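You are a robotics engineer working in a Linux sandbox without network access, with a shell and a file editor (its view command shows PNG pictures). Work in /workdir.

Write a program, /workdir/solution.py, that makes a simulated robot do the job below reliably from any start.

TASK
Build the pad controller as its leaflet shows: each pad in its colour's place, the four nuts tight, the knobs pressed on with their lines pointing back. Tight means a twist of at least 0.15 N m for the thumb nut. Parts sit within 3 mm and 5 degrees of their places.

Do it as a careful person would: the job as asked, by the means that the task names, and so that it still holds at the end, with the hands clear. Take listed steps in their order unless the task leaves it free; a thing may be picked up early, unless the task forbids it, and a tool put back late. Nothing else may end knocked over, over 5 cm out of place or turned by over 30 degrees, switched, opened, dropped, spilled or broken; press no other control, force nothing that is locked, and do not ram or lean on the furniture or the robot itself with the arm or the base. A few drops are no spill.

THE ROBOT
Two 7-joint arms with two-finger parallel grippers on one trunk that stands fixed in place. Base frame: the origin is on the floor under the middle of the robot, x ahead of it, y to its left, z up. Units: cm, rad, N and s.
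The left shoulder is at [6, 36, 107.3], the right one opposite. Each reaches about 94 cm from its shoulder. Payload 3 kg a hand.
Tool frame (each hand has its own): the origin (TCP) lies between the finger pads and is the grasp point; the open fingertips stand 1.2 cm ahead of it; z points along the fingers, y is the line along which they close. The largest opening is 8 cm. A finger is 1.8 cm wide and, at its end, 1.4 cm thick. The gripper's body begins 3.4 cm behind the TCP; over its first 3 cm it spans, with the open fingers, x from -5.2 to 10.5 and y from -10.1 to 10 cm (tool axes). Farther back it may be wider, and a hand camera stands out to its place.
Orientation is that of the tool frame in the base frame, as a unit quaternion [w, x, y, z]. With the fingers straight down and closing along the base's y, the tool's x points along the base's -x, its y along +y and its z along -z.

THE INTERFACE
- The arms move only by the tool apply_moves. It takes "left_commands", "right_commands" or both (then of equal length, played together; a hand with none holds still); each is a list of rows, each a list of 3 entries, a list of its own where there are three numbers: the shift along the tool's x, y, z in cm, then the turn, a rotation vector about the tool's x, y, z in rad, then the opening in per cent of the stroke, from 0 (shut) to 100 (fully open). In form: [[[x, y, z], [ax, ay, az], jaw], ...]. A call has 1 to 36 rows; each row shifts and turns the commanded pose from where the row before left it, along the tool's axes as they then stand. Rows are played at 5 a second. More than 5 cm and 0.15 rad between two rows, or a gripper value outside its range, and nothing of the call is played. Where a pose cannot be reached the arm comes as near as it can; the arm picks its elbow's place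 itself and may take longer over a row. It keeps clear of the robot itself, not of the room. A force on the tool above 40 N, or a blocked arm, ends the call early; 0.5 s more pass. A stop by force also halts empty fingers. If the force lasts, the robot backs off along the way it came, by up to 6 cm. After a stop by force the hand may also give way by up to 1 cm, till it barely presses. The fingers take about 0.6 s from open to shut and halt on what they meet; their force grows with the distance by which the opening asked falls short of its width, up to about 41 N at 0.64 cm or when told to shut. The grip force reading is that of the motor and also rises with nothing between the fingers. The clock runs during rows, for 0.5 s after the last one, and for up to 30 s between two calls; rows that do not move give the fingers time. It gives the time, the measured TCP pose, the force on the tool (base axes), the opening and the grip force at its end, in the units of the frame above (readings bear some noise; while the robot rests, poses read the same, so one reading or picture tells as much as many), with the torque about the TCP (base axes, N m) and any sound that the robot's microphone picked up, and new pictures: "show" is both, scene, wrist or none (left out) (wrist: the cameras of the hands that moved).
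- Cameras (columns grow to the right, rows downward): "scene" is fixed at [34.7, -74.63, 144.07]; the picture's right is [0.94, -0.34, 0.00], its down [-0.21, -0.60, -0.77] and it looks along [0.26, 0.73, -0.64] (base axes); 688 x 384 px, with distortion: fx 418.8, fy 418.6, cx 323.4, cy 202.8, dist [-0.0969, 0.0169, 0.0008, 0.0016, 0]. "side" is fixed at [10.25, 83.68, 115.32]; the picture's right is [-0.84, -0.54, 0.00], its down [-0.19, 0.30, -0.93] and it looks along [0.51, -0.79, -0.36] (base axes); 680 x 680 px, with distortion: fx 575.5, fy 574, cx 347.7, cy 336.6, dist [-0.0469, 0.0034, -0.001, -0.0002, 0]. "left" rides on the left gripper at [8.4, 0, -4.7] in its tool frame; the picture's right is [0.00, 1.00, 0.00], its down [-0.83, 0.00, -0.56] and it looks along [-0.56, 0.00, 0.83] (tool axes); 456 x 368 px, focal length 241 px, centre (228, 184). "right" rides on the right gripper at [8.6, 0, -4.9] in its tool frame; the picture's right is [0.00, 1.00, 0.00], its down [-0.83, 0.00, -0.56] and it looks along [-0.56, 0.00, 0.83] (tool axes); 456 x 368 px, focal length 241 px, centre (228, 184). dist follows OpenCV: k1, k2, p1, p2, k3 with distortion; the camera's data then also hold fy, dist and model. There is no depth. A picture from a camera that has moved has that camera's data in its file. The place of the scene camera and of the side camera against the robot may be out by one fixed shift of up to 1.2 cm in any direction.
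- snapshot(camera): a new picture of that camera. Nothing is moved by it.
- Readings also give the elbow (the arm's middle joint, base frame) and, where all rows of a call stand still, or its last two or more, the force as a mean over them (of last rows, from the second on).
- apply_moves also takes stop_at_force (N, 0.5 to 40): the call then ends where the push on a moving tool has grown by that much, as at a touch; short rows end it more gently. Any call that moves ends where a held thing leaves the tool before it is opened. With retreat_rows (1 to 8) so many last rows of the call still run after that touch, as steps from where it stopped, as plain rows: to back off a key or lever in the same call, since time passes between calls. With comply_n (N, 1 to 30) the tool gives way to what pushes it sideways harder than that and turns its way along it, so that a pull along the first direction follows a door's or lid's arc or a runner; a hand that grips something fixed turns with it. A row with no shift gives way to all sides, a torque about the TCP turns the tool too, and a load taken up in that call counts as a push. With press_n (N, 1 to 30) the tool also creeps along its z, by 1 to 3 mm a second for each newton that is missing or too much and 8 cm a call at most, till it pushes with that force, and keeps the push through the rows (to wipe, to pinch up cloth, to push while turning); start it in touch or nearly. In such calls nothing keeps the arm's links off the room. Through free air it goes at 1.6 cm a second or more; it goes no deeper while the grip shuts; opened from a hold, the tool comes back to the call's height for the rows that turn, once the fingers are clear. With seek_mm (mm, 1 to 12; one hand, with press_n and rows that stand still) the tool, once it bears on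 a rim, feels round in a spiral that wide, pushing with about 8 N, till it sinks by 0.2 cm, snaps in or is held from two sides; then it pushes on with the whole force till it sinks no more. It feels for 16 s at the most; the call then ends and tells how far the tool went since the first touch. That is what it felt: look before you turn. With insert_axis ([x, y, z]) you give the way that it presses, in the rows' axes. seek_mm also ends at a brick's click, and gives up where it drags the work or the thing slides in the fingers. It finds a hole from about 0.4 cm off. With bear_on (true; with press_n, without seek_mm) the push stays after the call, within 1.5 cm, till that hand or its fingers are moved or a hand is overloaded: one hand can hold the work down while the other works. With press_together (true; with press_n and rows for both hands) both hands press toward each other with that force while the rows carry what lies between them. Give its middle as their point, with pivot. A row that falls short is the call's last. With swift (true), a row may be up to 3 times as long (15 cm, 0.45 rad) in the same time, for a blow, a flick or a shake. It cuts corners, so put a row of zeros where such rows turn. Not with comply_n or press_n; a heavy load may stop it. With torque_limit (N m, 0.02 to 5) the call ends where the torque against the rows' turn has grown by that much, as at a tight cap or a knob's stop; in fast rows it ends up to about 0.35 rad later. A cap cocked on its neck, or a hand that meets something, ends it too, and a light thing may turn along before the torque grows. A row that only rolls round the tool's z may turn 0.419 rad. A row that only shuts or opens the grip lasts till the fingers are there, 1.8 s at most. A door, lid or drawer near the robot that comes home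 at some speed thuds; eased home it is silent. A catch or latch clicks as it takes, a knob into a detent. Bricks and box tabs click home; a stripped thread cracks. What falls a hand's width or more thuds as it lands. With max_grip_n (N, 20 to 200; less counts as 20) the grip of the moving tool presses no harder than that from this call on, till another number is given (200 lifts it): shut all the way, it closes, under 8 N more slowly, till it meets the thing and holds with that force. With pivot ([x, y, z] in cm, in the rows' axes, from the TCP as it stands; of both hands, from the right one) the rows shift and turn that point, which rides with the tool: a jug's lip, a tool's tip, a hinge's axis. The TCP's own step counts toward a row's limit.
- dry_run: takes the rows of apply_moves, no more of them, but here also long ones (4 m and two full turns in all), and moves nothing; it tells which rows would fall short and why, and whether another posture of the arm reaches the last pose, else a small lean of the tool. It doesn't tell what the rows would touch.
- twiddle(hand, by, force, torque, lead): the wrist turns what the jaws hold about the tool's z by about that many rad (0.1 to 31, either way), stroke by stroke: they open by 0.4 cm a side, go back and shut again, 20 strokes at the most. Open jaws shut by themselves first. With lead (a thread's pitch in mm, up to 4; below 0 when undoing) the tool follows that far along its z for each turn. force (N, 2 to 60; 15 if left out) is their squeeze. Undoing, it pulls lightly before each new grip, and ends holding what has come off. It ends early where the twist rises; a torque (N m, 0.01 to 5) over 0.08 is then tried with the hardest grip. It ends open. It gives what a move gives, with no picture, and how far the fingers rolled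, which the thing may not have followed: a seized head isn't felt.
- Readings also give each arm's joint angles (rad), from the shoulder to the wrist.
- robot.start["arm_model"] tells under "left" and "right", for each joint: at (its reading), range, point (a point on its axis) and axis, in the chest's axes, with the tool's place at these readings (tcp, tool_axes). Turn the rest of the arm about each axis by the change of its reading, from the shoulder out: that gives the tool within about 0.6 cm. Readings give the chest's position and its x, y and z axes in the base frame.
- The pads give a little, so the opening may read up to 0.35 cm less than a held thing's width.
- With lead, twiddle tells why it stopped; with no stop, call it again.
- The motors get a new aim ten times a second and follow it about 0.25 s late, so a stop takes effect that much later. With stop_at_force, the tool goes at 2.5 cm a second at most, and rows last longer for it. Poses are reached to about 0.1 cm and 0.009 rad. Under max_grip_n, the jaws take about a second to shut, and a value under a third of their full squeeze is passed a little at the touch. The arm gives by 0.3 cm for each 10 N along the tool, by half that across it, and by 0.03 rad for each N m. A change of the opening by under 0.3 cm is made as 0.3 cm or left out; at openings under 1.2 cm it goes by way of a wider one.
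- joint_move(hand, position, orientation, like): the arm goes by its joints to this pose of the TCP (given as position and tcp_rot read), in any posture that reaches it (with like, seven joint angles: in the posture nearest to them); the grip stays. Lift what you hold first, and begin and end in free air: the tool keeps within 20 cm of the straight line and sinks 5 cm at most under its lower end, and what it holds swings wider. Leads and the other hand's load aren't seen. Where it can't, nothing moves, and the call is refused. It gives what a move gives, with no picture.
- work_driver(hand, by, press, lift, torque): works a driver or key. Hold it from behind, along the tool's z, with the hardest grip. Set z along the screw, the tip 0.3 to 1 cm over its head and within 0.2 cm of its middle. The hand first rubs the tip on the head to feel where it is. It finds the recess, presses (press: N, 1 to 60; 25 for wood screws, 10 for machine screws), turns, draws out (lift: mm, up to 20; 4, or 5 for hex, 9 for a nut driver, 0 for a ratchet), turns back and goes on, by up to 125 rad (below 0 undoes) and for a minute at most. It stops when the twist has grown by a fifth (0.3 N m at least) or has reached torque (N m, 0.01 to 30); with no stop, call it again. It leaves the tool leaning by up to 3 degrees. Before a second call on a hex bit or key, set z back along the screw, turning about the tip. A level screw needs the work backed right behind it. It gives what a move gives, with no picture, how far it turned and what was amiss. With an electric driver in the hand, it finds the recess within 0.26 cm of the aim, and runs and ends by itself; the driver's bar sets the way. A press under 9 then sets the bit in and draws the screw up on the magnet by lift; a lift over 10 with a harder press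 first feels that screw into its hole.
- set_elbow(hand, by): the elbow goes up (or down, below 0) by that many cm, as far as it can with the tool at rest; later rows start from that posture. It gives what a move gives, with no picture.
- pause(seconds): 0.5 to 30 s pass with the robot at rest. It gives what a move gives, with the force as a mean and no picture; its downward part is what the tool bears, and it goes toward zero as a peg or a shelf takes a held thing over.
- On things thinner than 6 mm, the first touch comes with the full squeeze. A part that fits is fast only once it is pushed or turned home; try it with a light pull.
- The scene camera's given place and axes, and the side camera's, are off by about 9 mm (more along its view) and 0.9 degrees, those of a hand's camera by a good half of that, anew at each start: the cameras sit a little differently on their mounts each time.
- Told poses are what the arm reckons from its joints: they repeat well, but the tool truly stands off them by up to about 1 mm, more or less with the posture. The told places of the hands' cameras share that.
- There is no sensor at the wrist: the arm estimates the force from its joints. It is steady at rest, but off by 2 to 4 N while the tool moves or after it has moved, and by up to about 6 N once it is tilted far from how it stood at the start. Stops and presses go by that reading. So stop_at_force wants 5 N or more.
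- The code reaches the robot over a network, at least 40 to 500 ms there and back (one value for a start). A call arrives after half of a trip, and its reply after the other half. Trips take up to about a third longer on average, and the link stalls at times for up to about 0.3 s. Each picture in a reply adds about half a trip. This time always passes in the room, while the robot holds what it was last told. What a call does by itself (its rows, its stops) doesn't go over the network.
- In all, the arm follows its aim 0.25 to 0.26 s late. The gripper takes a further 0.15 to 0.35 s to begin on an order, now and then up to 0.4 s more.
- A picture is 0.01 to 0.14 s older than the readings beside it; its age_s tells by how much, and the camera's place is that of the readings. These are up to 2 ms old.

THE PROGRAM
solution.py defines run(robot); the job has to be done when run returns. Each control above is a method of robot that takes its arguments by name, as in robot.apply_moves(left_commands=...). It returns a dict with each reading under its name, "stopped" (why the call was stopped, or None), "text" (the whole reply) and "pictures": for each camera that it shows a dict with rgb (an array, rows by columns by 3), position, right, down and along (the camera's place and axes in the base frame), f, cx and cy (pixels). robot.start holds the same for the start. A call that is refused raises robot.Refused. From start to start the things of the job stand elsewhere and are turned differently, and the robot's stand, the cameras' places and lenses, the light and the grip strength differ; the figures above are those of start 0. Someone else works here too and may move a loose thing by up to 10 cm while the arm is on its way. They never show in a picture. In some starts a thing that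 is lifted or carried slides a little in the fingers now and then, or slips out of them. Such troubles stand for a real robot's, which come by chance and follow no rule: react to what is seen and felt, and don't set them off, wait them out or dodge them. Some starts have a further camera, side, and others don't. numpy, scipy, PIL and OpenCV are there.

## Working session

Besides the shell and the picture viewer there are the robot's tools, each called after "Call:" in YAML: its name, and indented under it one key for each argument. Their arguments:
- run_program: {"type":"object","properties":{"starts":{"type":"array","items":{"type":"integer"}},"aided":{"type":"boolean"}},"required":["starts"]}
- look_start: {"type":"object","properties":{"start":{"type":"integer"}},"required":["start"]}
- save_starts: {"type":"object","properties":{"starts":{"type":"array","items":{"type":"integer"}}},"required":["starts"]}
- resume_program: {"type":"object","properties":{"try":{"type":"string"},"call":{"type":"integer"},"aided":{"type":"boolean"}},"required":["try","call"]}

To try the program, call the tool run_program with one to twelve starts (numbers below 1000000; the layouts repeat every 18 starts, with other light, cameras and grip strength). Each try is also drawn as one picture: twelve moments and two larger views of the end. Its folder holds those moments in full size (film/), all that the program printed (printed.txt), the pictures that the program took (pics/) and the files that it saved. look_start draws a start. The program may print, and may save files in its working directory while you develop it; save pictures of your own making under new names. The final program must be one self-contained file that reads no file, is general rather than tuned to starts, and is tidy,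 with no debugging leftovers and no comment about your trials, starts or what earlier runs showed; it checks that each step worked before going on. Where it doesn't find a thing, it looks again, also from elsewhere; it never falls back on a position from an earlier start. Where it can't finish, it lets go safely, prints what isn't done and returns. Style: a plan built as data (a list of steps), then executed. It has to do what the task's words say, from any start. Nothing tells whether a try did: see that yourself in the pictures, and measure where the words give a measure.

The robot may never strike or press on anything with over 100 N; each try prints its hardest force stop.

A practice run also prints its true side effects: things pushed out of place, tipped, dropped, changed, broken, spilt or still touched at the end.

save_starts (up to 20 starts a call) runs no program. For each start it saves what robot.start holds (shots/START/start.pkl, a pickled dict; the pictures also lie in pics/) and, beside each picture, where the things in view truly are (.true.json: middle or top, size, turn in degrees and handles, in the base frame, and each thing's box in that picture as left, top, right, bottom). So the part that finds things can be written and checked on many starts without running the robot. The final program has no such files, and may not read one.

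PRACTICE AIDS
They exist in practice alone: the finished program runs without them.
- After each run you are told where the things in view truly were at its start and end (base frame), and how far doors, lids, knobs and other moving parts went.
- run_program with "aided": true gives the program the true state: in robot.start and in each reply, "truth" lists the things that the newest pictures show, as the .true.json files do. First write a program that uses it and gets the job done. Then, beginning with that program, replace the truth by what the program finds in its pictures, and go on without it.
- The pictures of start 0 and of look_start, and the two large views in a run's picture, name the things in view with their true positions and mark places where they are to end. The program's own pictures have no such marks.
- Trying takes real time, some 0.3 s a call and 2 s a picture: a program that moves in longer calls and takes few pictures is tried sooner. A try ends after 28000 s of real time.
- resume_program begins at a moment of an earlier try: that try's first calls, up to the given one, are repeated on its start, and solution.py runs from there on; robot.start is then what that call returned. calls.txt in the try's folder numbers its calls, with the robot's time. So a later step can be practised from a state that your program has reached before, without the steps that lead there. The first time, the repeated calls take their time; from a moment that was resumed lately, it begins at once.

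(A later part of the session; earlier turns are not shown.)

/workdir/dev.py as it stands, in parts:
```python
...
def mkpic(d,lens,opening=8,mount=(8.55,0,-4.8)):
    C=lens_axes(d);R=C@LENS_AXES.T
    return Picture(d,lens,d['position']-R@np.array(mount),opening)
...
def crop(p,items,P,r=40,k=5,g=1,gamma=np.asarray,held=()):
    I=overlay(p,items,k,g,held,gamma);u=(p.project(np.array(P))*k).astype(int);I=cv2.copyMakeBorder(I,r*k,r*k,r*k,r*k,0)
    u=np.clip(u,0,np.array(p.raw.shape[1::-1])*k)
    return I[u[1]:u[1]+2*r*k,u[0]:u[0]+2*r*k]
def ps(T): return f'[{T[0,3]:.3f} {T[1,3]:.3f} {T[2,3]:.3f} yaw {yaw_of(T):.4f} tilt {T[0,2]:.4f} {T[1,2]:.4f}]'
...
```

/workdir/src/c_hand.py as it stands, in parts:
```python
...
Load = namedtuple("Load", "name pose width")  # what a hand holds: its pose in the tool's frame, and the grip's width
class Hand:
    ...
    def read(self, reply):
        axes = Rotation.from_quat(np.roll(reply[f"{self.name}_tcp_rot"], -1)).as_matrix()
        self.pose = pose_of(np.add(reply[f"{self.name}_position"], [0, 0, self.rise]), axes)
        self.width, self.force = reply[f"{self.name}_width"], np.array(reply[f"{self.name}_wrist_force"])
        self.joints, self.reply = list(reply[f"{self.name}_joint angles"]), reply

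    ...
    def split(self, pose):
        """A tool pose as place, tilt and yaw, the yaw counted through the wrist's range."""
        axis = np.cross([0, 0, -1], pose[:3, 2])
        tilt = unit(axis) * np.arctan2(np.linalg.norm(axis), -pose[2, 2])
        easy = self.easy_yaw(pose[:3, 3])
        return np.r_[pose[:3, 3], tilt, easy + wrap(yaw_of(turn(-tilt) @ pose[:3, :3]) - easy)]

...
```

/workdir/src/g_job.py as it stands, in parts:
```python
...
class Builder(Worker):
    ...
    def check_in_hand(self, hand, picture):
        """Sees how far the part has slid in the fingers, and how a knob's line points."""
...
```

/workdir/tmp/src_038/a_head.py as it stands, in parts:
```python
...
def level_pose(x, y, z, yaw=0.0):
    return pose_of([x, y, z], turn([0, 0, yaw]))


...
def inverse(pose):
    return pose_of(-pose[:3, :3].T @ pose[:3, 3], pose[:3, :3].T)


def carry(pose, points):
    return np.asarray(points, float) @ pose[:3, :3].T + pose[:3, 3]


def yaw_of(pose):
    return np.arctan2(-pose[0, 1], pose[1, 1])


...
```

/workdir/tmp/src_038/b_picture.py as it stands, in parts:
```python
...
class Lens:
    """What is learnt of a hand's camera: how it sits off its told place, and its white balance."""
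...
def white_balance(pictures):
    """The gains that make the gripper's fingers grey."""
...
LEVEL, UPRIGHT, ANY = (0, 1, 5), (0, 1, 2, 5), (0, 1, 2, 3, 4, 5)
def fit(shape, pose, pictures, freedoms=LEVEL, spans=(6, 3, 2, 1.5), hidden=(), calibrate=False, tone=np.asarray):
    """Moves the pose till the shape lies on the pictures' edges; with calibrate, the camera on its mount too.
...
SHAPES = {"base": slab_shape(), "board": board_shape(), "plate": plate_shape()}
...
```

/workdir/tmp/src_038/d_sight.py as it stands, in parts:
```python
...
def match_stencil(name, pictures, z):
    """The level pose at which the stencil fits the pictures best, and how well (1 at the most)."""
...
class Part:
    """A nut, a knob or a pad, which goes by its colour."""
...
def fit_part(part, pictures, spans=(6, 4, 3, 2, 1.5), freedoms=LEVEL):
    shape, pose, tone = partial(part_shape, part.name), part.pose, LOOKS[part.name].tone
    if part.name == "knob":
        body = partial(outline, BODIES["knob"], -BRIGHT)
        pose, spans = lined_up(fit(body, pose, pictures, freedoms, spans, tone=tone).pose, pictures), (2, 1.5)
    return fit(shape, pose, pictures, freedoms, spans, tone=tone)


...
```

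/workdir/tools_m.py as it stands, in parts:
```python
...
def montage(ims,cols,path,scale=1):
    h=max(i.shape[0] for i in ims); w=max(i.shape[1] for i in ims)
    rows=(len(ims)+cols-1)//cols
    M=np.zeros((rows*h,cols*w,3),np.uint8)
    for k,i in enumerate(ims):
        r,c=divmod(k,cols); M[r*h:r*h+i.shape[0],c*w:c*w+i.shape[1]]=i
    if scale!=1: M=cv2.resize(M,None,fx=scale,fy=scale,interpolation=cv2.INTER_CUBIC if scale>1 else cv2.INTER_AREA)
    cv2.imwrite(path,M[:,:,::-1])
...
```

Call:
run_program:
  starts: [100,101,102,103,104,105,106,107,108,109,110,111]

```text
start 100: the program ran to its end; ended at 1642 s after 899 calls; force stops 0; side effects: none; picture: runs/038_start100/film.png
truly, at the start (base frame, cm): pad circuit board middle [64.5, 27.1, 77.3], turned -2.0 degrees; face plate middle [66.6, -24.1, 76.1], turned 174.0 degrees; yellow drum pad middle [53.4, 7.6, 74.7], turned 119.0 degrees; purple drum pad middle [47.7, 17.5, 74.7], turned 151.0 degrees; purple drum pad middle [47.2, -10.4, 74.7], turned -94.0 degrees; blue drum pad middle [54.9, 1.8, 74.7], turned -94.0 degrees; red drum pad middle [45.7, -3.2, 74.7], turned 92.0 degrees; yellow drum pad middle [44.8, -19.0, 74.7], turned -122.0 degrees; red drum pad middle [56.1, -45.7, 74.7], turned -28.0 degrees; blue drum pad middle [46.6, 32.5, 74.7], turned -144.0 degrees; thumb nut middle [49.7, -47.5, 74.7], turned 13.0 degrees; thumb nut middle [46.4, -33.8, 74.7], turned 121.0 degrees; thumb nut middle [84.6, -26.4, 74.7], turned -3.0 degrees; thumb nut middle [77.1, -45.8, 74.7], turned -66.0 degrees; black knob middle [47.3, 41.5, 74.9], turned -148.0 degrees; black knob middle [65.8, 41.6, 74.9], turned -83.0 degrees
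truly, at the end (base frame, cm): pad circuit board middle [65.4, 3.0, 76.9], turned -90.0 degrees; face plate middle [65.4, 3.0, 76.6], turned -90.0 degrees; yellow drum pad middle [65.4, 9.7, 76.5], turned 90.0 degrees; purple drum pad middle [65.4, 5.3, 76.5], turned 90.0 degrees; purple drum pad middle [65.4, 0.9, 76.5], turned -90.0 degrees; blue drum pad middle [65.4, -3.5, 76.5], turned -90.0 degrees; red drum pad middle [61.1, 9.7, 76.5], turned 180.0 degrees; yellow drum pad middle [61.0, 5.3, 76.5], turned -90.0 degrees; red drum pad middle [61.0, 0.8, 76.5], turned -90.0 degrees; blue drum pad middle [61.0, -3.5, 76.5], turned 180.0 degrees; thumb nut middle [60.4, -8.1, 77.5], turned -1.0 degrees; thumb nut middle [70.5, 14.1, 77.5], turned 69.0 degrees; thumb nut middle [70.4, -8.1, 77.5], turned 177.0 degrees; thumb nut middle [60.5, 14.1, 77.5], turned -167.0 degrees; black knob middle [70.3, -2.2, 77.7], turned -90.0 degrees; black knob middle [70.3, 8.2, 77.7], turned -90.0 degrees
The controller is built.

start 101: the program ran to its end; ended at 2062 s after 935 calls; force stops 0; side effects: none; picture: runs/038_start101/film.png
truly, at the start (base frame, cm): pad circuit board middle [68.9, 17.3, 77.3], turned 3.0 degrees; face plate middle [67.6, -32.6, 76.1], turned -179.0 degrees; yellow drum pad middle [53.2, -46.6, 74.7], turned 117.0 degrees; purple drum pad middle [51.0, 5.2, 74.7], turned 108.0 degrees; purple drum pad middle [50.7, -21.5, 74.7], turned 175.0 degrees; blue drum pad middle [60.6, 3.0, 74.7], turned 133.0 degrees; red drum pad middle [57.6, -15.4, 74.7], turned -61.0 degrees; yellow drum pad middle [53.7, -2.5, 74.7], turned 10.0 degrees; red drum pad middle [59.5, -4.6, 74.7], turned 100.0 degrees; blue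 drum pad middle [51.7, 32.7, 74.7], turned -101.0 degrees; thumb nut middle [62.7, -20.0, 74.7], turned 64.0 degrees; thumb nut middle [65.6, -46.7, 74.7], turned -175.0 degrees; thumb nut middle [50.8, -34.1, 74.7], turned 122.0 degrees; thumb nut middle [87.9, -37.3, 74.7], turned 84.0 degrees; black knob middle [52.6, 26.5, 74.9], turned -45.0 degrees; black knob middle [61.7, 31.8, 74.9], turned -166.0 degrees
truly, at the end (base frame, cm): pad circuit board middle [67.5, -7.1, 76.9], turned -91.0 degrees; face plate middle [67.5, -7.0, 76.6], turned -91.0 degrees; yellow drum pad middle [63.1, -4.8, 76.5], turned 179.0 degrees; purple drum pad middle [67.5, -4.9, 76.5], turned -1.0 degrees; purple drum pad middle [67.5, -9.3, 76.5], turned 179.0 degrees; blue drum pad middle [67.4, -13.7, 76.5], turned -91.0 degrees; red drum pad middle [63.1, -9.2, 76.5], turned -91.0 degrees; yellow drum pad middle [67.6, -0.5, 76.5], turned -1.0 degrees; red drum pad middle [63.2, -0.4, 76.5], turned 179.0 degrees; blue drum pad middle [63.0, -13.6, 76.5], turned 179.0 degrees; thumb nut middle [72.5, 4.0, 77.5], turned 31.0 degrees; thumb nut middle [72.3, -18.2, 77.5], turned 38.0 degrees; thumb nut middle [62.3, -18.1, 77.5], turned 37.0 degrees; thumb nut middle [62.5, 4.1, 77.5], turned 71.0 degrees; black knob middle [72.4, -7.1, 77.7], turned -91.0 degrees; black knob middle [72.3, -12.3, 77.7], turned -91.0 degrees
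The controller is built.

start 102: the program ran to its end; ended at 1813 s after 896 calls; force stops 0; side effects: none; picture: runs/038_start102/film.png
truly, at the start (base frame, cm): pad circuit board middle [70.4, 29.5, 77.3], turned -1.0 degrees; face plate middle [67.5, -22.0, 76.1], turned 180.0 degrees; yellow drum pad middle [52.4, 23.9, 74.7], turned 123.0 degrees; purple drum pad middle [50.8, 37.6, 74.7], turned 111.0 degrees; purple drum pad middle [48.9, -9.6, 74.7], turned 54.0 degrees; blue drum pad middle [60.2, 4.3, 74.7], turned -118.0 degrees; red drum pad middle [60.8, -2.4, 74.7], turned -82.0 degrees; yellow drum pad middle [51.4, 15.0, 74.7], turned 32.0 degrees; red drum pad middle [49.6, -24.3, 74.7], turned -163.0 degrees; blue drum pad middle [59.0, 12.0, 74.7], turned -87.0 degrees; thumb nut middle [55.8, -10.3, 74.7], turned -64.0 degrees; thumb nut middle [91.1, -18.9, 74.7], turned 163.0 degrees; thumb nut middle [70.4, -34.5, 74.7], turned 98.0 degrees; thumb nut middle [78.3, -36.6, 74.7], turned 122.0 degrees; black knob middle [51.7, 29.2, 74.9], turned -83.0 degrees; black knob middle [61.6, 41.1, 74.9], turned -127.0 degrees
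truly, at the end (base frame, cm): pad circuit board middle [68.7, 3.1, 76.9], turned -89.0 degrees; face plate middle [68.7, 3.2, 76.6], turned -89.0 degrees; yellow drum pad middle [64.3, 5.2, 76.5], turned 91.0 degrees; purple drum pad middle [68.8, 0.9, 76.5], turned 91.0 degrees; purple drum pad middle [68.7, 5.3, 76.5], turned 1.0 degrees; blue drum pad middle [68.8, -3.5, 76.5], turned -89.0 degrees; red drum pad middle [64.3, 9.6, 76.5], turned 1.0 degrees; yellow drum pad middle [68.7, 9.7, 76.5], turned 1.0 degrees; red drum pad middle [64.4, 0.8, 76.5], turned -179.0 degrees; blue drum pad middle [64.4, -3.6, 76.5], turned -89.0 degrees; thumb nut middle [73.6, 14.3, 77.5], turned 139.0 degrees; thumb nut middle [63.6, 14.1, 77.5], turned 116.0 degrees; thumb nut middle [63.8, -8.1, 77.5], turned 103.0 degrees; thumb nut middle [73.8, -7.9, 77.5], turned 141.0 degrees; black knob middle [73.6, 8.3, 77.7], turned -89.0 degrees; black knob middle [73.6, 3.1, 77.7], turned -90.0 degrees
The controller is built.

start 103: the program ran to its end; ended at 1850 s after 912 calls; force stops 0; side effects: none; picture: runs/038_start103/film.png
truly, at the start (base frame, cm): pad circuit board middle [58.1, 22.1, 77.3], turned -3.0 degrees; face plate middle [55.9, -27.9, 76.1], turned -179.0 degrees; yellow drum pad middle [41.4, 4.6, 74.7], turned 59.0 degrees; purple drum pad middle [39.8, 18.6, 74.7], turned 60.0 degrees; purple drum pad middle [38.2, -13.6, 74.7], turned 176.0 degrees; blue drum pad middle [51.1, 4.0, 74.7], turned -106.0 degrees; red drum pad middle [44.4, -10.7, 74.7], turned -112.0 degrees; yellow drum pad middle [51.2, -12.0, 74.7], turned -45.0 degrees; red drum pad middle [38.6, -20.4, 74.7], turned 54.0 degrees; blue drum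 pad middle [52.2, -3.2, 74.7], turned -69.0 degrees; thumb nut middle [56.1, -42.9, 74.7], turned 24.0 degrees; thumb nut middle [45.6, -49.1, 74.7], turned 104.0 degrees; thumb nut middle [58.2, -50.0, 74.7], turned -99.0 degrees; thumb nut middle [80.9, -19.5, 74.7], turned 167.0 degrees; black knob middle [41.6, 25.1, 74.9], turned 81.0 degrees; black knob middle [52.6, 35.9, 74.9], turned -128.0 degrees
truly, at the end (base frame, cm): pad circuit board middle [58.6, -2.0, 76.9], turned -89.0 degrees; face plate middle [58.6, -2.0, 76.6], turned -89.0 degrees; yellow drum pad middle [54.1, 0.1, 76.5], turned 91.0 degrees; purple drum pad middle [58.6, -4.2, 76.5], turned 2.0 degrees; purple drum pad middle [58.5, 0.2, 76.5], turned 92.0 degrees; blue drum pad middle [58.7, -8.6, 76.5], turned -178.0 degrees; red drum pad middle [54.1, 4.5, 76.5], turned -179.0 degrees; yellow drum pad middle [58.4, 4.6, 76.5], turned -89.0 degrees; red drum pad middle [54.2, -4.3, 76.5], turned 91.0 degrees; blue drum pad middle [54.4, -8.7, 76.5], turned -89.0 degrees; thumb nut middle [63.3, 9.2, 77.5], turned -35.0 degrees; thumb nut middle [53.8, -13.2, 77.5], turned 85.0 degrees; thumb nut middle [63.8, -13.0, 77.5], turned -92.0 degrees; thumb nut middle [53.3, 9.0, 77.5], turned -151.0 degrees; black knob middle [63.4, 3.3, 77.7], turned -88.0 degrees; black knob middle [63.6, -7.1, 77.7], turned -90.0 degrees
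tighten nut 1: the fingers didn't close on the nut
The controller is built.

start 104: the program ran to its end; ended at 1916 s after 925 calls; force stops 0; side effects: none; picture: runs/038_start104/film.png
truly, at the start (base frame, cm): pad circuit board middle [62.5, 23.0, 77.3], turned 0.0 degrees; face plate middle [62.0, -27.0, 76.1], turned 176.0 degrees; yellow drum pad middle [47.0, 7.3, 74.7], turned 8.0 degrees; purple drum pad middle [45.1, 26.2, 74.7], turned -111.0 degrees; purple drum pad middle [51.5, -14.1, 74.7], turned 144.0 degrees; blue drum pad middle [47.3, -0.9, 74.7], turned 68.0 degrees; red drum pad middle [43.4, -12.6, 74.7], turned 140.0 degrees; yellow drum pad middle [56.9, -5.0, 74.7], turned -2.0 degrees; red drum pad middle [50.4, -7.6, 74.7], turned -16.0 degrees; blue drum pad middle [54.3, 6.4, 74.7], turned 48.0 degrees; thumb nut middle [54.4, -44.2, 74.7], turned 120.0 degrees; thumb nut middle [44.6, -29.3, 74.7], turned 168.0 degrees; thumb nut middle [60.7, -39.7, 74.7], turned -177.0 degrees; thumb nut middle [88.3, -21.6, 74.7], turned 134.0 degrees; black knob middle [51.7, 36.5, 74.9], turned 66.0 degrees; black knob middle [61.4, 36.2, 74.9], turned -134.0 degrees
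truly, at the end (base frame, cm): pad circuit board middle [66.0, -2.0, 76.9], turned -89.0 degrees; face plate middle [65.9, -2.0, 76.6], turned -89.0 degrees; yellow drum pad middle [65.9, 4.6, 76.5], turned 1.0 degrees; purple drum pad middle [66.0, -4.2, 76.5], turned -179.0 degrees; purple drum pad middle [65.9, 0.1, 76.5], turned 1.0 degrees; blue drum pad middle [61.7, -8.7, 76.5], turned 91.0 degrees; red drum pad middle [61.6, -4.3, 76.5], turned -179.0 degrees; yellow drum pad middle [61.6, 0.1, 76.5], turned 1.0 degrees; red drum pad middle [61.5, 4.5, 76.5], turned -89.0 degrees; blue drum pad middle [66.1, -8.6, 76.5], turned 91.0 degrees; thumb nut middle [71.1, -13.0, 77.5], turned 2.0 degrees; thumb nut middle [70.8, 9.2, 77.5], turned 138.0 degrees; thumb nut middle [61.1, -13.2, 77.5], turned 161.0 degrees; thumb nut middle [60.8, 9.0, 77.5], turned 37.0 degrees; black knob middle [70.9, -2.0, 77.7], turned -81.0 degrees; black knob middle [70.8, 3.2, 77.7], turned -89.0 degrees
seat pad 4: the fingers didn't close on the blue pad
The controller is built.

start 105: the program ran to its end; ended at 2008 s after 942 calls; force stops 0; side effects: none; picture: runs/038_start105/film.png
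truly, at the start (base frame, cm): pad circuit board middle [73.3, 12.5, 77.3], turned -2.0 degrees; face plate middle [74.6, -35.2, 76.1], turned -177.0 degrees; yellow drum pad middle [60.0, -47.9, 74.7], turned 98.0 degrees; purple drum pad middle [56.3, 13.3, 74.7], turned -55.0 degrees; purple drum pad middle [61.7, -16.9, 74.7], turned -87.0 degrees; blue drum pad middle [64.2, -2.5, 74.7], turned 157.0 degrees; red drum pad middle [64.3, -10.3, 74.7], turned -112.0 degrees; yellow drum pad middle [53.8, 1.3, 74.7], turned -57.0 degrees; red drum pad middle [55.8, -12.5, 74.7], turned -5.0 degrees; blue drum pad middle [58.0, -26.3, 74.7], turned -50.0 degrees; thumb nut middle [58.9, -42.5, 74.7], turned 161.0 degrees; thumb nut middle [68.5, -46.2, 74.7], turned 64.0 degrees; thumb nut middle [73.7, -49.5, 74.7], turned 53.0 degrees; thumb nut middle [86.4, -49.2, 74.7], turned 158.0 degrees; black knob middle [55.2, 23.8, 74.9], turned -52.0 degrees; black knob middle [68.2, 25.6, 74.9], turned -128.0 degrees
truly, at the end (base frame, cm): pad circuit board middle [65.1, -12.0, 76.9], turned -90.0 degrees; face plate middle [65.1, -12.0, 76.6], turned -90.0 degrees; yellow drum pad middle [60.7, -9.8, 76.5], turned 90.0 degrees; purple drum pad middle [65.1, -9.7, 76.5], turned -90.0 degrees; purple drum pad middle [65.1, -14.1, 76.5], turned -90.0 degrees; blue drum pad middle [60.7, -18.5, 76.5], turned 90.0 degrees; red drum pad middle [60.7, -14.1, 76.5], turned -90.0 degrees; yellow drum pad middle [65.2, -5.4, 76.5], turned -90.0 degrees; red drum pad middle [60.8, -5.4, 76.5], turned 0.0 degrees; blue drum pad middle [65.1, -18.5, 76.5], turned -90.0 degrees; thumb nut middle [70.1, -0.9, 77.5], turned 102.0 degrees; thumb nut middle [60.0, -23.0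, 77.5], turned 41.0 degrees; thumb nut middle [70.0, -23.1, 77.5], turned 25.0 degrees; thumb nut middle [60.1, -0.8, 77.5], turned 153.0 degrees; black knob middle [70.0, -12.0, 77.7], turned -90.0 degrees; black knob middle [70.0, -6.8, 77.7], turned -90.0 degrees
The controller is built.

start 106: the program ran to its end; ended at 2178 s after 1120 calls; force stops 0; side effects: none; picture: runs/038_start106/film.png
truly, at the start (base frame, cm): pad circuit board middle [63.0, 28.0, 77.3], turned 0.0 degrees; face plate middle [64.9, -24.9, 76.1], turned -178.0 degrees; yellow drum pad middle [53.3, -3.2, 74.7], turned -18.0 degrees; purple drum pad middle [44.9, 13.9, 74.7], turned -133.0 degrees; purple drum pad middle [45.7, -13.5, 74.7], turned 9.0 degrees; blue drum pad middle [55.7, 4.2, 74.7], turned 23.0 degrees; red drum pad middle [44.4, -3.1, 74.7], turned -23.0 degrees; yellow drum pad middle [45.5, 24.5, 74.7], turned -129.0 degrees; red drum pad middle [52.3, -11.9, 74.7], turned 62.0 degrees; blue drum pad middle [55.1, 13.5, 74.7], turned -22.0 degrees; thumb nut middle [45.5, -28.9, 74.7], turned 0.0 degrees; thumb nut middle [48.8, -20.2, 74.7], turned 23.0 degrees; thumb nut middle [60.7, -38.6, 74.7], turned 16.0 degrees; thumb nut middle [70.9, -42.1, 74.7], turned 141.0 degrees; black knob middle [48.3, 39.4, 74.9], turned 41.0 degrees; black knob middle [60.6, 40.2, 74.9], turned -143.0 degrees
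truly, at the end (base frame, cm): pad circuit board middle [64.9, 3.1, 76.9], turned -89.0 degrees; face plate middle [65.0, 3.1, 76.6], turned -89.0 degrees; yellow drum pad middle [64.8, 9.7, 76.5], turned 1.0 degrees; purple drum pad middle [64.9, 5.4, 76.5], turned -89.0 degrees; purple drum pad middle [64.9, 0.9, 76.5], turned -90.0 degrees; blue drum pad middle [65.0, -3.5, 76.5], turned 1.0 degrees; red drum pad middle [60.4, 9.7, 76.5], turned 1.0 degrees; yellow drum pad middle [60.5, 5.3, 76.5], turned -180.0 degrees; red drum pad middle [60.5, 0.9, 76.5], turned 91.0 degrees; blue drum pad middle [60.6, -3.5, 76.5], turned -90.0 degrees; thumb nut middle [60.1, -8.1, 77.5], turned 68.0 degrees; thumb nut middle [69.9, 14.2, 77.5], turned -18.0 degrees; thumb nut middle [70.1, -8.0, 77.5], turned -80.0 degrees; thumb nut middle [59.9, 14.1, 77.5], turned -115.0 degrees; black knob middle [69.8, 3.2, 77.7], turned -90.0 degrees; black knob middle [69.8, 8.4, 77.7], turned -89.0 degrees
bring the base within reach: the blue pad has slipped out of the fingers
seat pad 3: the purple pad isn't as it was seen
seat pad 8: the blue pad has slipped out of the fingers
seat pad 8: the blue pad isn't as it was seen
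The controller is built.

start 107: the program ran to its end; ended at 2003 s after 987 calls; force stops 0; side effects: none; picture: runs/038_start107/film.png
truly, at the start (base frame, cm): pad circuit board middle [78.0, 17.4, 77.3], turned 2.0 degrees; face plate middle [80.1, -36.5, 76.1], turned 174.0 degrees; yellow drum pad middle [67.3, -6.7, 74.7], turned 23.0 degrees; purple drum pad middle [57.5, 11.4, 74.7], turned 61.0 degrees; purple drum pad middle [58.1, -23.8, 74.7], turned 171.0 degrees; blue drum pad middle [56.5, 1.8, 74.7], turned 17.0 degrees; red drum pad middle [56.6, -16.1, 74.7], turned -54.0 degrees; yellow drum pad middle [56.7, -3.6, 74.7], turned -97.0 degrees; red drum pad middle [66.6, -24.4, 74.7], turned 9.0 degrees; blue drum pad middle [62.4, -0.6, 74.7], turned -161.0 degrees; thumb nut middle [62.1, -43.0, 74.7], turned 164.0 degrees; thumb nut middle [63.3, -15.3, 74.7], turned 33.0 degrees; thumb nut middle [65.3, -48.1, 74.7], turned -115.0 degrees; thumb nut middle [89.9, -14.0, 74.7], turned -141.0 degrees; black knob middle [55.6, 25.6, 74.9], turned -31.0 degrees; black knob middle [65.3, 30.2, 74.9], turned -152.0 degrees
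truly, at the end (base frame, cm): pad circuit board middle [68.7, -6.9, 76.9], turned -90.0 degrees; face plate middle [68.7, -6.9, 76.6], turned -90.0 degrees; yellow drum pad middle [64.2, -4.7, 76.5], turned -90.0 degrees; purple drum pad middle [68.7, -9.1, 76.5], turned 0.0 degrees; purple drum pad middle [68.7, -4.7, 76.5], turned -180.0 degrees; blue drum pad middle [68.7, -13.5, 76.5], turned 0.0 degrees; red drum pad middle [64.2, -0.4, 76.5], turned 0.0 degrees; yellow drum pad middle [68.6, -0.3, 76.5], turned -90.0 degrees; red drum pad middle [64.3, -9.1, 76.5], turned 90.0 degrees; blue drum pad middle [64.3, -13.5, 76.5], turned 90.0 degrees; thumb nut middle [63.7, -18.1, 77.5], turned 151.0 degrees; thumb nut middle [73.6, 4.1, 77.5], turned -13.0 degrees; thumb nut middle [73.7, -18.1, 77.5], turned 176.0 degrees; thumb nut middle [63.6, 4.1, 77.5], turned 102.0 degrees; black knob middle [73.5, -1.7, 77.7], turned -90.0 degrees; black knob middle [73.6, -6.9, 77.7], turned -90.0 degrees
seat pad 2: the fingers didn't close on the purple pad
The controller is built.

start 108: the program ran to its end; ended at 2292 s after 1150 calls; force stops 0; side effects: none; picture: runs/038_start108/film.png
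truly, at the start (base frame, cm): pad circuit board middle [68.9, 32.8, 77.3], turned 7.0 degrees; face plate middle [67.0, -17.6, 76.1], turned 176.0 degrees; yellow drum pad middle [61.4, 3.8, 74.7], turned -79.0 degrees; purple drum pad middle [57.6, 12.1, 74.7], turned 33.0 degrees; purple drum pad middle [48.4, -8.2, 74.7], turned -61.0 degrees; blue drum pad middle [50.4, 7.8, 74.7], turned 64.0 degrees; red drum pad middle [51.0, 20.0, 74.7], turned -24.0 degrees; yellow drum pad middle [55.3, 1.3, 74.7], turned 98.0 degrees; red drum pad middle [58.7, -4.8, 74.7], turned -67.0 degrees; blue drum pad middle [57.4, 19.2, 74.7], turned 117.0 degrees; thumb nut middle [59.3, -33.3, 74.7], turned -135.0 degrees; thumb nut middle [65.3, -38.4, 74.7], turned 54.0 degrees; thumb nut middle [53.2, -37.6, 74.7], turned 56.0 degrees; thumb nut middle [71.3, -30.8, 74.7], turned 43.0 degrees; black knob middle [55.3, 44.5, 74.9], turned -83.0 degrees; black knob middle [68.8, 46.0, 74.9], turned -67.0 degrees
truly, at the end (base frame, cm): pad circuit board middle [68.0, 7.9, 76.9], turned -89.0 degrees; face plate middle [68.0, 7.9, 76.6], turned -89.0 degrees; yellow drum pad middle [67.9, 14.5, 76.5], turned -89.0 degrees; purple drum pad middle [68.0, 5.7, 76.5], turned -90.0 degrees; purple drum pad middle [68.0, 10.1, 76.5], turned -90.0 degrees; blue drum pad middle [63.7, 1.3, 76.5], turned 1.0 degrees; red drum pad middle [63.5, 14.5, 76.5], turned -89.0 degrees; yellow drum pad middle [63.6, 10.1, 76.5], turned 90.0 degrees; red drum pad middle [63.6, 5.7, 76.5], turned -89.0 degrees; blue drum pad middle [68.1, 1.3, 76.5], turned 1.0 degrees; thumb nut middle [63.1, -3.2, 77.5], turned -149.0 degrees; thumb nut middle [73.1, -3.1, 77.5], turned -13.0 degrees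; thumb nut middle [62.8, 19.0, 77.5], turned -41.0 degrees; thumb nut middle [72.8, 19.1, 77.5], turned 28.0 degrees; black knob middle [72.9, 8.0, 77.7], turned -89.0 degrees; black knob middle [72.8, 13.2, 77.7], turned -89.0 degrees
bring the base within reach: the purple pad isn't as it was seen
lay the face plate over the pads: the plate has slipped out of the fingers
The controller is built.

start 109: the program ran to its end; ended at 1765 s after 903 calls; force stops 0; side effects: none; picture: runs/038_start109/film.png
truly, at the start (base frame, cm): pad circuit board middle [67.0, 18.3, 77.3], turned 4.0 degrees; face plate middle [64.0, -30.0, 76.1], turned -179.0 degrees; yellow drum pad middle [57.1, -10.6, 74.7], turned -99.0 degrees; purple drum pad middle [45.9, 17.8, 74.7], turned 109.0 degrees; purple drum pad middle [46.5, -14.5, 74.7], turned -59.0 degrees; blue drum pad middle [55.0, 5.0, 74.7], turned 43.0 degrees; red drum pad middle [43.6, -27.4, 74.7], turned 107.0 degrees; yellow drum pad middle [57.3, -4.6, 74.7], turned -98.0 degrees; red drum pad middle [53.2, -16.9, 74.7], turned -80.0 degrees; blue drum pad middle [45.4, -0.6, 74.7], turned -125.0 degrees; thumb nut middle [48.9, -41.5, 74.7], turned 145.0 degrees; thumb nut middle [48.2, -36.7, 74.7], turned -108.0 degrees; thumb nut middle [55.6, -41.3, 74.7], turned -66.0 degrees; thumb nut middle [81.2, -31.8, 74.7], turned -96.0 degrees; black knob middle [48.6, 27.8, 74.9], turned -33.0 degrees; black knob middle [53.4, 33.0, 74.9], turned -138.0 degrees
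truly, at the end (base frame, cm): pad circuit board middle [66.1, -6.9, 76.9], turned -90.0 degrees; face plate middle [66.1, -6.9, 76.6], turned -90.0 degrees; yellow drum pad middle [61.7, -4.7, 76.5], turned -90.0 degrees; purple drum pad middle [66.1, -9.1, 76.5], turned 90.0 degrees; purple drum pad middle [66.1, -4.7, 76.5], turned 0.0 degrees; blue drum pad middle [61.7, -13.5, 76.5], turned 0.0 degrees; red drum pad middle [61.7, -9.1, 76.5], turned 90.0 degrees; yellow drum pad middle [66.1, -0.3, 76.5], turned -91.0 degrees; red drum pad middle [61.8, -0.3, 76.5], turned 0.0 degrees; blue drum pad middle [66.1, -13.5, 76.5], turned 0.0 degrees; thumb nut middle [61.1, 4.2, 77.5], turned -9.0 degrees; thumb nut middle [61.1, -18.0, 77.5], turned -71.0 degrees; thumb nut middle [71.1, -18.0, 77.5], turned 129.0 degrees; thumb nut middle [71.1, 4.2, 77.5], turned -171.0 degrees; black knob middle [71.0, -6.9, 77.7], turned -90.0 degrees; black knob middle [71.0, -12.1, 77.7], turned -92.0 degrees
The controller is built.

start 110: the program ran to its end; ended at 1663 s after 896 calls; force stops 0; side effects: none; picture: runs/038_start110/film.png
truly, at the start (base frame, cm): pad circuit board middle [58.5, 13.7, 77.3], turned 5.0 degrees; face plate middle [58.9, -39.1, 76.1], turned -179.0 degrees; yellow drum pad middle [45.8, -10.5, 74.7], turned -94.0 degrees; purple drum pad middle [40.8, 16.3, 74.7], turned -153.0 degrees; purple drum pad middle [50.4, -22.8, 74.7], turned -6.0 degrees; blue drum pad middle [48.6, -28.4, 74.7], turned -88.0 degrees; red drum pad middle [37.4, -14.7, 74.7], turned -82.0 degrees; yellow drum pad middle [42.0, -0.6, 74.7], turned -35.0 degrees; red drum pad middle [50.1, -3.5, 74.7], turned -66.0 degrees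; blue drum pad middle [52.1, -12.6, 74.7], turned 131.0 degrees; thumb nut middle [47.8, -49.8, 74.7], turned -157.0 degrees; thumb nut middle [41.0, -23.9, 74.7], turned 24.0 degrees; thumb nut middle [42.0, -56.2, 74.7], turned -174.0 degrees; thumb nut middle [76.3, -54.7, 74.7], turned 68.0 degrees; black knob middle [44.3, 26.2, 74.9], turned -70.0 degrees; black knob middle [49.7, 27.7, 74.9], turned -108.0 degrees
truly, at the end (base frame, cm): pad circuit board middle [59.7, -12.0, 76.9], turned -90.0 degrees; face plate middle [59.7, -12.0, 76.6], turned -90.0 degrees; yellow drum pad middle [59.7, -5.4, 76.5], turned -90.0 degrees; purple drum pad middle [59.7, -14.2, 76.5], turned -180.0 degrees; purple drum pad middle [59.7, -9.8, 76.5], turned -90.0 degrees; blue drum pad middle [59.7, -18.6, 76.5], turned 0.0 degrees; red drum pad middle [55.3, -5.4, 76.5], turned -90.0 degrees; yellow drum pad middle [55.3, -9.8, 76.5], turned 0.0 degrees; red drum pad middle [55.3, -14.2, 76.5], turned -90.0 degrees; blue drum pad middle [55.3, -18.6, 76.5], turned 90.0 degrees; thumb nut middle [54.7, -23.1, 77.5], turned -109.0 degrees; thumb nut middle [64.6, -0.9, 77.5], turned -23.0 degrees; thumb nut middle [54.6, -0.9, 77.5], turned 160.0 degrees; thumb nut middle [64.7, -23.1, 77.5], turned 42.0 degrees; black knob middle [64.6, -17.2, 77.7], turned -90.0 degrees; black knob middle [64.6, -12.0, 77.7], turned -89.0 degrees
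seat pad 5: the red pad isn't as it was seen
The controller is built.

start 111: the program ran to its end; ended at 1792 s after 847 calls; force stops 0; side effects: none; picture: runs/038_start111/film.png
truly, at the start (base frame, cm): pad circuit board middle [61.2, 21.0, 77.3], turned -2.0 degrees; face plate middle [64.1, -26.6, 76.1], turned -180.0 degrees; yellow drum pad middle [50.9, -7.9, 74.7], turned -106.0 degrees; purple drum pad middle [50.6, 9.3, 74.7], turned -130.0 degrees; purple drum pad middle [39.8, -16.3, 74.7], turned -81.0 degrees; blue drum pad middle [46.2, 3.0, 74.7], turned 166.0 degrees; red drum pad middle [39.8, 25.1, 74.7], turned 119.0 degrees; yellow drum pad middle [42.8, 31.6, 74.7], turned 12.0 degrees; red drum pad middle [46.5, -14.4, 74.7], turned 119.0 degrees; blue drum pad middle [43.8, 9.4, 74.7], turned 163.0 degrees; thumb nut middle [43.0, -24.8, 74.7], turned -95.0 degrees; thumb nut middle [76.7, -42.9, 74.7], turned 12.0 degrees; thumb nut middle [45.2, -20.2, 74.7], turned 147.0 degrees; thumb nut middle [56.2, -48.2, 74.7], turned 17.0 degrees; black knob middle [43.4, 37.9, 74.9], turned -45.0 degrees; black knob middle [56.5, 36.2, 74.9], turned -151.0 degrees
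truly, at the end (base frame, cm): pad circuit board middle [60.0, -1.8, 76.9], turned -89.0 degrees; face plate middle [59.9, -1.8, 76.6], turned -89.0 degrees; yellow drum pad middle [59.9, 4.8, 76.5], turned -90.0 degrees; purple drum pad middle [59.9, 0.3, 76.5], turned 91.0 degrees; purple drum pad middle [60.0, -4.0, 76.5], turned 1.0 degrees; blue drum pad middle [60.1, -8.4, 76.5], turned -180.0 degrees; red drum pad middle [55.6, -4.1, 76.5], turned 90.0 degrees; yellow drum pad middle [55.6, 0.3, 76.5], turned 0.0 degrees; red drum pad middle [55.5, 4.7, 76.5], turned 90.0 degrees; blue drum pad middle [55.7, -8.5, 76.5], turned -179.0 degrees; thumb nut middle [55.0, -12.9, 77.5], turned -111.0 degrees; thumb nut middle [65.0, -12.8, 77.5], turned -10.0 degrees; thumb nut middle [64.8, 9.4, 77.5], turned 105.0 degrees; thumb nut middle [54.8, 9.3, 77.5], turned -64.0 degrees; black knob middle [64.9, -7.0, 77.7], turned -89.0 degrees; black knob middle [64.9, -1.8, 77.7], turned -88.0 degrees
The controller is built.
```

```bash
cd /workdir; ls runs/038_start104 runs/038_start104/film; ls runs/038_start104/pics | grep png | sort -n | tail -18; tail -75 runs/038_start104/calls.txt | cut -c1-120
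```

```text
runs/038_start104:
calls.txt
film
film.png
pics
printed.txt
solution.py

runs/038_start104/film:
00_0s.png
01_58s.png
02_117s.png
03_195s.png
04_306s.png
05_472s.png
06_650s.png
07_854s.png
08_1052s.png
09_1299s.png
10_1599s.png
11_1916s.png
800_right.png
803_right.png
868_right.png
870_right.png
874_left.png
876_left.png
882_left.png
904_left.png
906_left.png
912_left.png
937_left.png
939_left.png
956_right.png
958_right.png
960_right.png
962_right.png
965_right.png
971_right.png
851 1766.0 s apply_moves
852 1767.5 s apply_moves
853 1768.9 s apply_moves
854 1770.3 s apply_moves
855 1771.5 s apply_moves
856 1772.4 s apply_moves
857 1773.6 s apply_moves
858 1774.8 s apply_moves
859 1776.0 s apply_moves
860 1777.1 s apply_moves
861 1778.3 s apply_moves
862 1779.5 s apply_moves
863 1780.6 s apply_moves
864 1781.8 s apply_moves
865 1783.0 s apply_moves
866 1784.0 s apply_moves
867 1785.3 s apply_moves
868 1786.5 s apply_moves
869 1788.1 s apply_moves
870 1796.3 s apply_moves
871 1798.5 s apply_moves
872 1799.5 s apply_moves
873 1804.0 s apply_moves
874 1805.0 s apply_moves
875 1806.3 s apply_moves
876 1808.3 s apply_moves
877 1809.7 s apply_moves
878 1811.0 s apply_moves
879 1817.7 s apply_moves
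880 1819.1 s apply_moves
881 1820.5 s apply_moves
882 1821.8 s apply_moves
883 1823.2 s apply_moves
884 1824.7 s apply_moves
885 1826.0 s apply_moves
886 1827.4 s apply_moves
887 1829.0 s apply_moves
888 1838.4 s apply_moves
889 1839.6 s apply_moves
890 1846.8 s apply_moves
891 1847.8 s apply_moves
892 1851.7 s apply_moves
893 1852.6 s apply_moves
894 1857.4 s apply_moves
895 1858.4 s apply_moves
896 1863.1 s apply_moves
897 1864.1 s apply_moves
898 1873.0 s apply_moves
899 1874.0 s apply_moves
900 1875.3 s apply_moves
901 1877.3 s apply_moves
902 1878.7 s apply_moves
903 1880.1 s apply_moves
904 1885.2 s apply_moves
905 1886.2 s apply_moves
906 1887.8 s apply_moves
907 1889.1 s apply_moves
908 1890.2 s apply_moves
909 1891.4 s apply_moves
910 1892.6 s apply_moves
911 1894.0 s apply_moves
912 1895.3 s apply_moves
913 1896.7 s apply_moves
914 1898.1 s apply_moves
915 1899.3 s apply_moves
916 1900.3 s apply_moves
917 1901.5 s apply_moves
918 1902.6 s apply_moves
919 1903.8 s apply_moves
920 1905.0 s apply_moves
921 1906.0 s apply_moves
922 1907.2 s apply_moves
923 1908.6 s apply_moves
924 1910.2 s apply_moves
925 1916.3 s apply_moves
```

View /workdir/runs/038_start104/film.png

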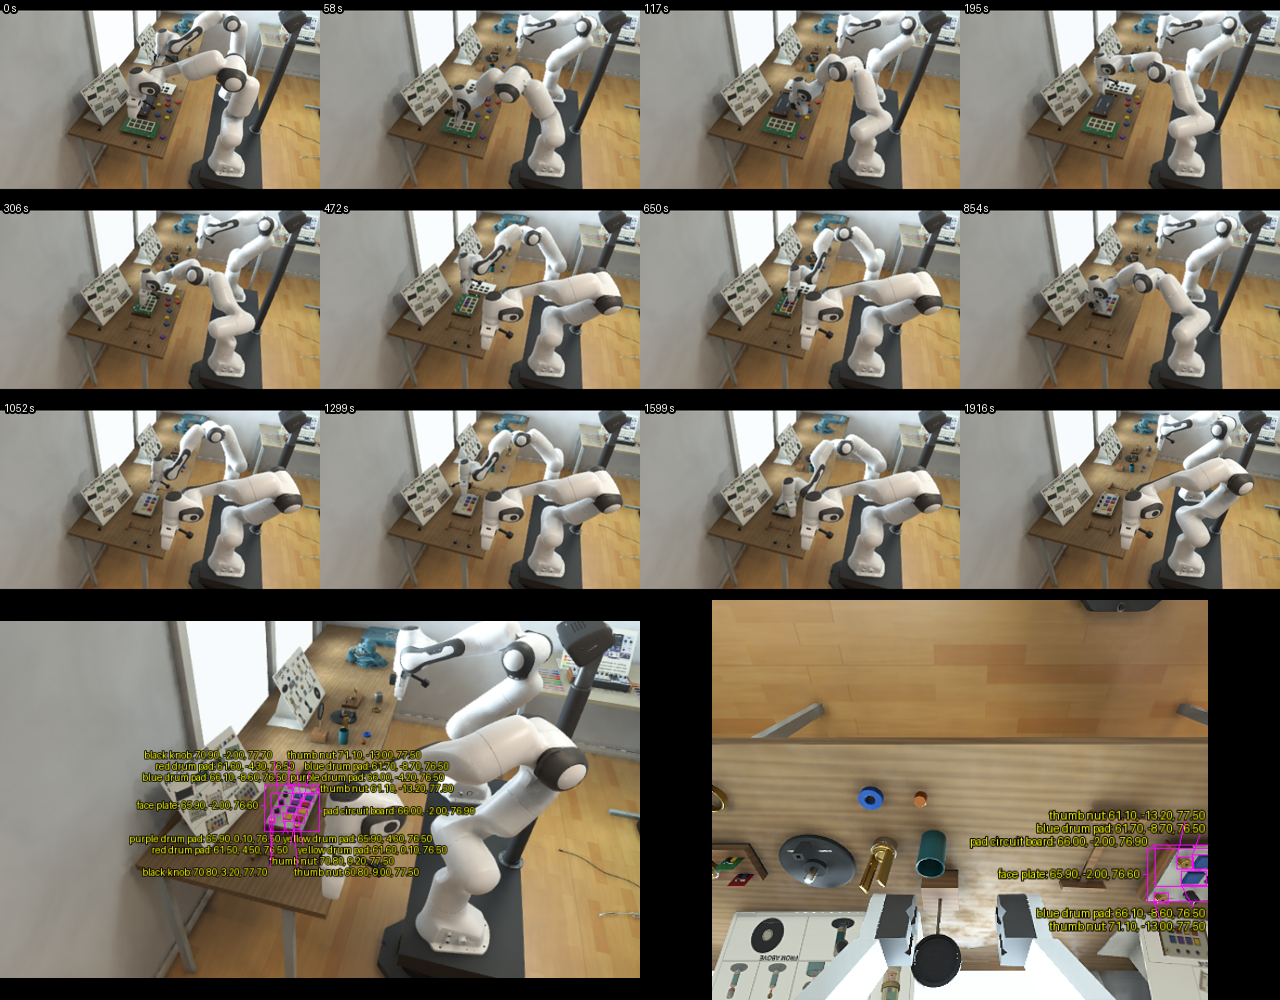

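```bash
cd /workdir; python - <<'EOF'
from dev import *
d='runs/038_start104/pics/'
ims=[]
for n in ('876_left','882_left','904_left','906_left','912_left','971_right'):
    I=np.array(Image.open(d+n+'.png').convert('RGB'))[::-1,::-1]
    ims.append(cv2.resize(I[20:230,120:336] if n!='904_left' else I[80:290,120:336],None,fx=2.6,fy=2.6,interpolation=cv2.INTER_CUBIC))
montage(ims,3,'tmp/m1.png',1)
print(open(d+'912_left.json').read()[:600])
EOF
```

```text
{"position": [62.69, -4.27, 86.16], "right": [-0.2743, 0.9617, -0.0025], "down": [0.7942, 0.228, 0.5632], "along": [0.5421, 0.1525, -0.8263], "f": 240.7, "cx": 228.0, "cy": 184.0, "age_s": 0.023}
```

View /workdir/tmp/m1.png

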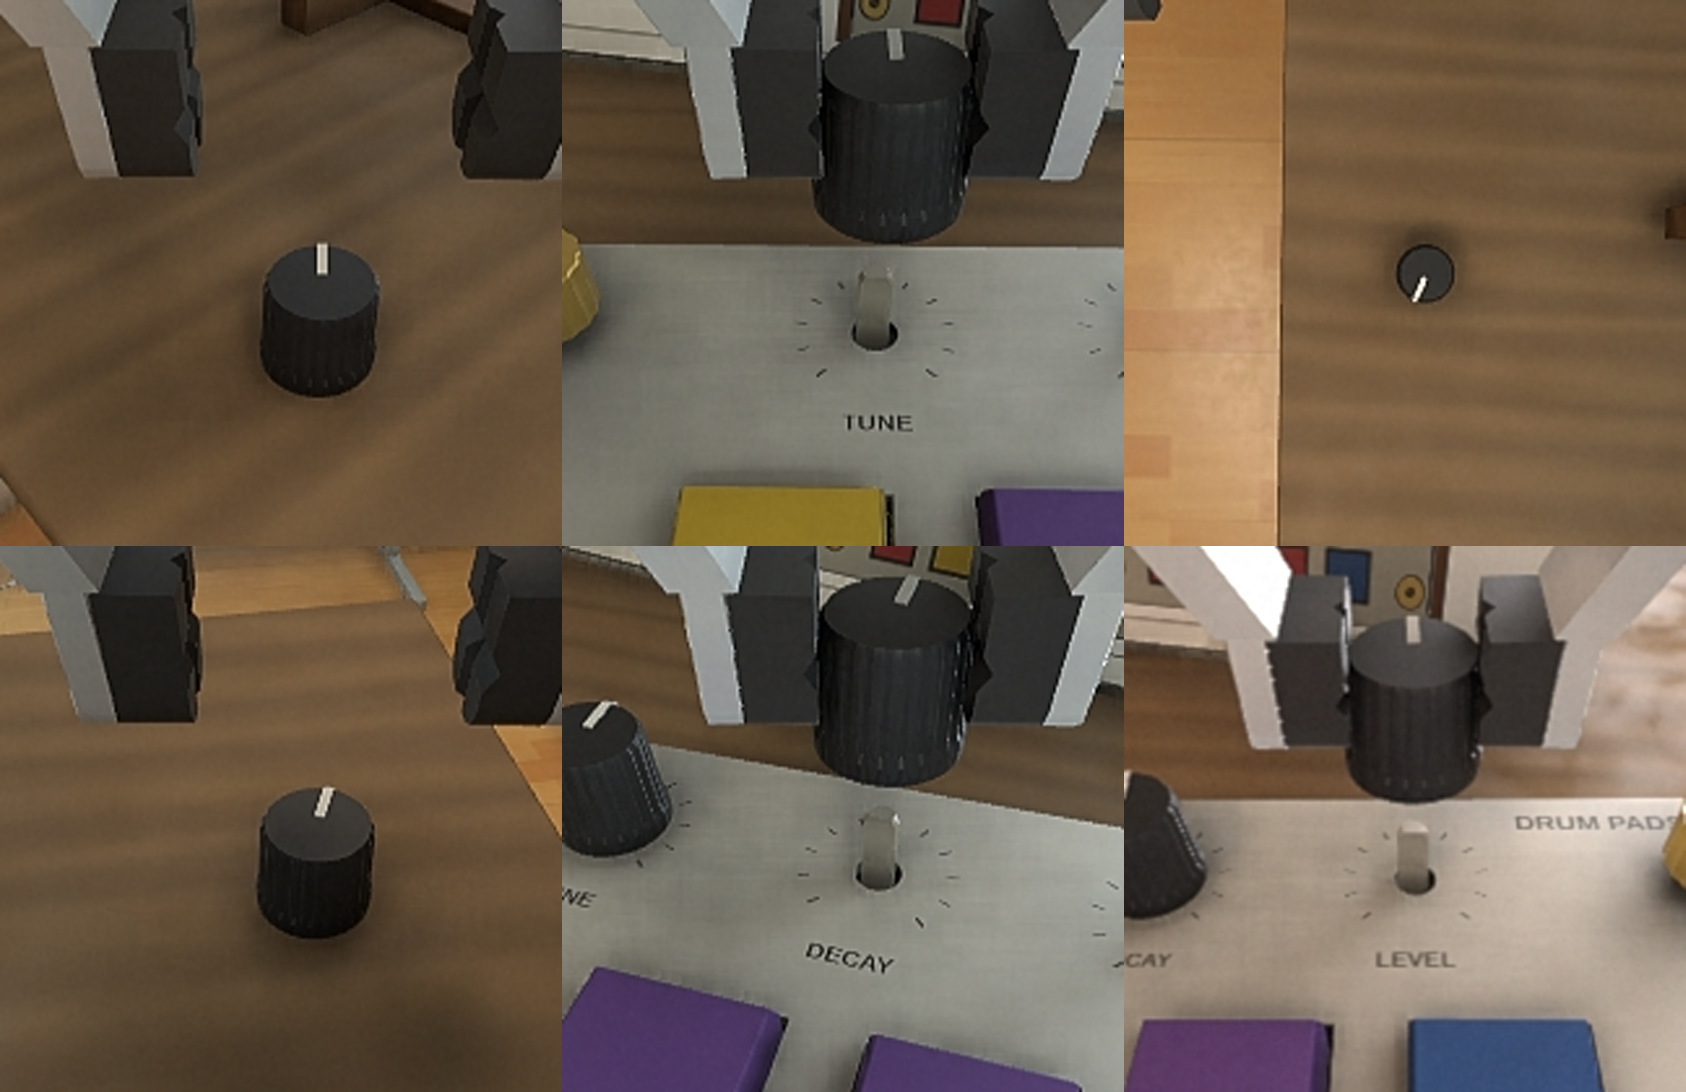

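```bash
cd /workdir; cat > t17.py <<'EOF'
from dev import *
from types import SimpleNamespace as NS
def load(run):
    fs=sorted(glob.glob(f'runs/{run}/pics/*_left.png')+glob.glob(f'runs/{run}/pics/*_right.png'),key=lambda f:int(os.path.basename(f).split('_')[0]))
    lens={h:Lens(np.zeros(6),np.ones(3)) for h in ('left','right')};P={}
    for f in fs:
        n,h=os.path.basename(f)[:-4].split('_');d=json.load(open(f[:-4]+'.json'));d['rgb']=np.array(Image.open(f).convert('RGB'))
        if int(n)>0: P[int(n)]=mkpic(d,lens[h]);P[int(n)].hand=h
    for h in lens:
        L=[p for p in P.values() if p.hand==h];lens[h].gains=white_balance(L[:4])
        name='board' if h=='left' else 'plate';C=L[4:8]
        pose=match_stencil(name,C[:1],76.18)[0];pose=fit(SHAPES[name],pose,C[:1],LEVEL,(10,8,6,4)).pose
        f=fit(SHAPES[name],pose,C,UPRIGHT,(16,12,10,8,6,4,3,2,1.5),calibrate=True);print(h,f.share,lens[h].error)
    return P
if __name__=='__main__':
    P=load('038_start104');out=[]
    for n,y0 in ((882,0),(912,-0.26)):
        p=P[n];p.opening=1.87;print(ps(p.tool))
        pl=fit(SHAPES['plate'],level_pose(65.9,-2,76.7,np.radians(-89)),[p],UPRIGHT,(12,8,6,4,3,2));print('plate',ps(pl.pose),pl.share)
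        for dx,dy,dyaw in product((0,),(-.1,-.05,0,.05,.1),(0,)):
            pose=level_pose(*(carry(p.tool,[dx,dy,1.78])),yaw_of(p.tool)-np.pi/2+y0+dyaw)
            hand=NS(load=Load('knob',inverse(p.tool)@pose,1.85));o=hand.load;Builder.check_in_hand(None,hand,p)
            T=p.tool@hand.load.pose;print(n,dy,hand.load is o,ps(T),np.degrees(yaw_of(T)).round(1))
        f=fit_part(Part('knob',T),[p],(4,3,2),UPRIGHT);print('free',ps(f.pose),np.degrees(yaw_of(f.pose)),f.share)
        out.append(crop(p,[(partial(part_shape,'knob'),f.pose)],carry(f.pose,[0,0,1]),55,6,1.5,softened))
    montage(out,2,'tmp/m1.png',1)
EOF
python t17.py; grep -n -i "twist\|roll" ex1[0-6].py | head
```

```text
left 0.8828250401284109 [ 0.653 -0.02   1.244 -0.001  0.002 -0.005]
right 0.9948914431673053 [ 0.096 -0.105  0.175  0.006  0.002  0.   ]
[70.887 3.209 81.431 yaw 0.0149 tilt 0.0037 -0.0058]
plate [65.971 -1.998 76.852 yaw -1.5528 tilt 0.0000 0.0000] 0.8969072164948454
882 -0.1 True [70.895 3.099 79.652 yaw -1.5559 tilt 0.0000 0.0000] -89.1
882 -0.05 False [70.894 3.149 79.663 yaw -1.5366 tilt 0.0000 0.0000] -88.0
882 0 False [70.893 3.199 79.648 yaw -1.5398 tilt 0.0000 0.0000] -88.2
882 0.05 False [70.893 3.249 79.646 yaw -1.5440 tilt 0.0000 0.0000] -88.5
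882 0.1 False [70.892 3.299 79.656 yaw -1.5457 tilt 0.0000 0.0000] -88.6
free [70.792 3.225 79.707 yaw -1.5235 tilt 0.0000 0.0000] -87.29134946548061 0.9230769230769231
[70.920 -1.935 81.368 yaw 0.2779 tilt 0.0016 -0.0021]
plate [65.974 -2.010 76.860 yaw -1.5530 tilt 0.0000 0.0000] 0.8461538461538461
912 -0.1 True [70.950 -2.035 79.588 yaw -1.5529 tilt 0.0000 0.0000] -89.0
912 -0.05 False [70.936 -1.987 79.611 yaw -1.5931 tilt 0.0000 0.0000] -91.3
912 0 False [70.923 -1.939 79.608 yaw -1.5954 tilt 0.0000 0.0000] -91.4
912 0.05 False [70.909 -1.891 79.608 yaw -1.5839 tilt 0.0000 0.0000] -90.8
912 0.1 False [70.895 -1.843 79.608 yaw -1.5920 tilt 0.0000 0.0000] -91.2
free [70.945 -1.907 79.592 yaw -1.5864 tilt 0.0000 0.0000] -90.89653859367998 1.0
ex15.py:1:def roll(hand,by,**k):
ex15.py:18:            roll(hand,4.6,rest=3,show='wrist');total+=4.6;state('stroke');continue
ex15.py:22:            roll(hand,d,rest=3,show='wrist');total+=d;done+=d;state('fine')
```

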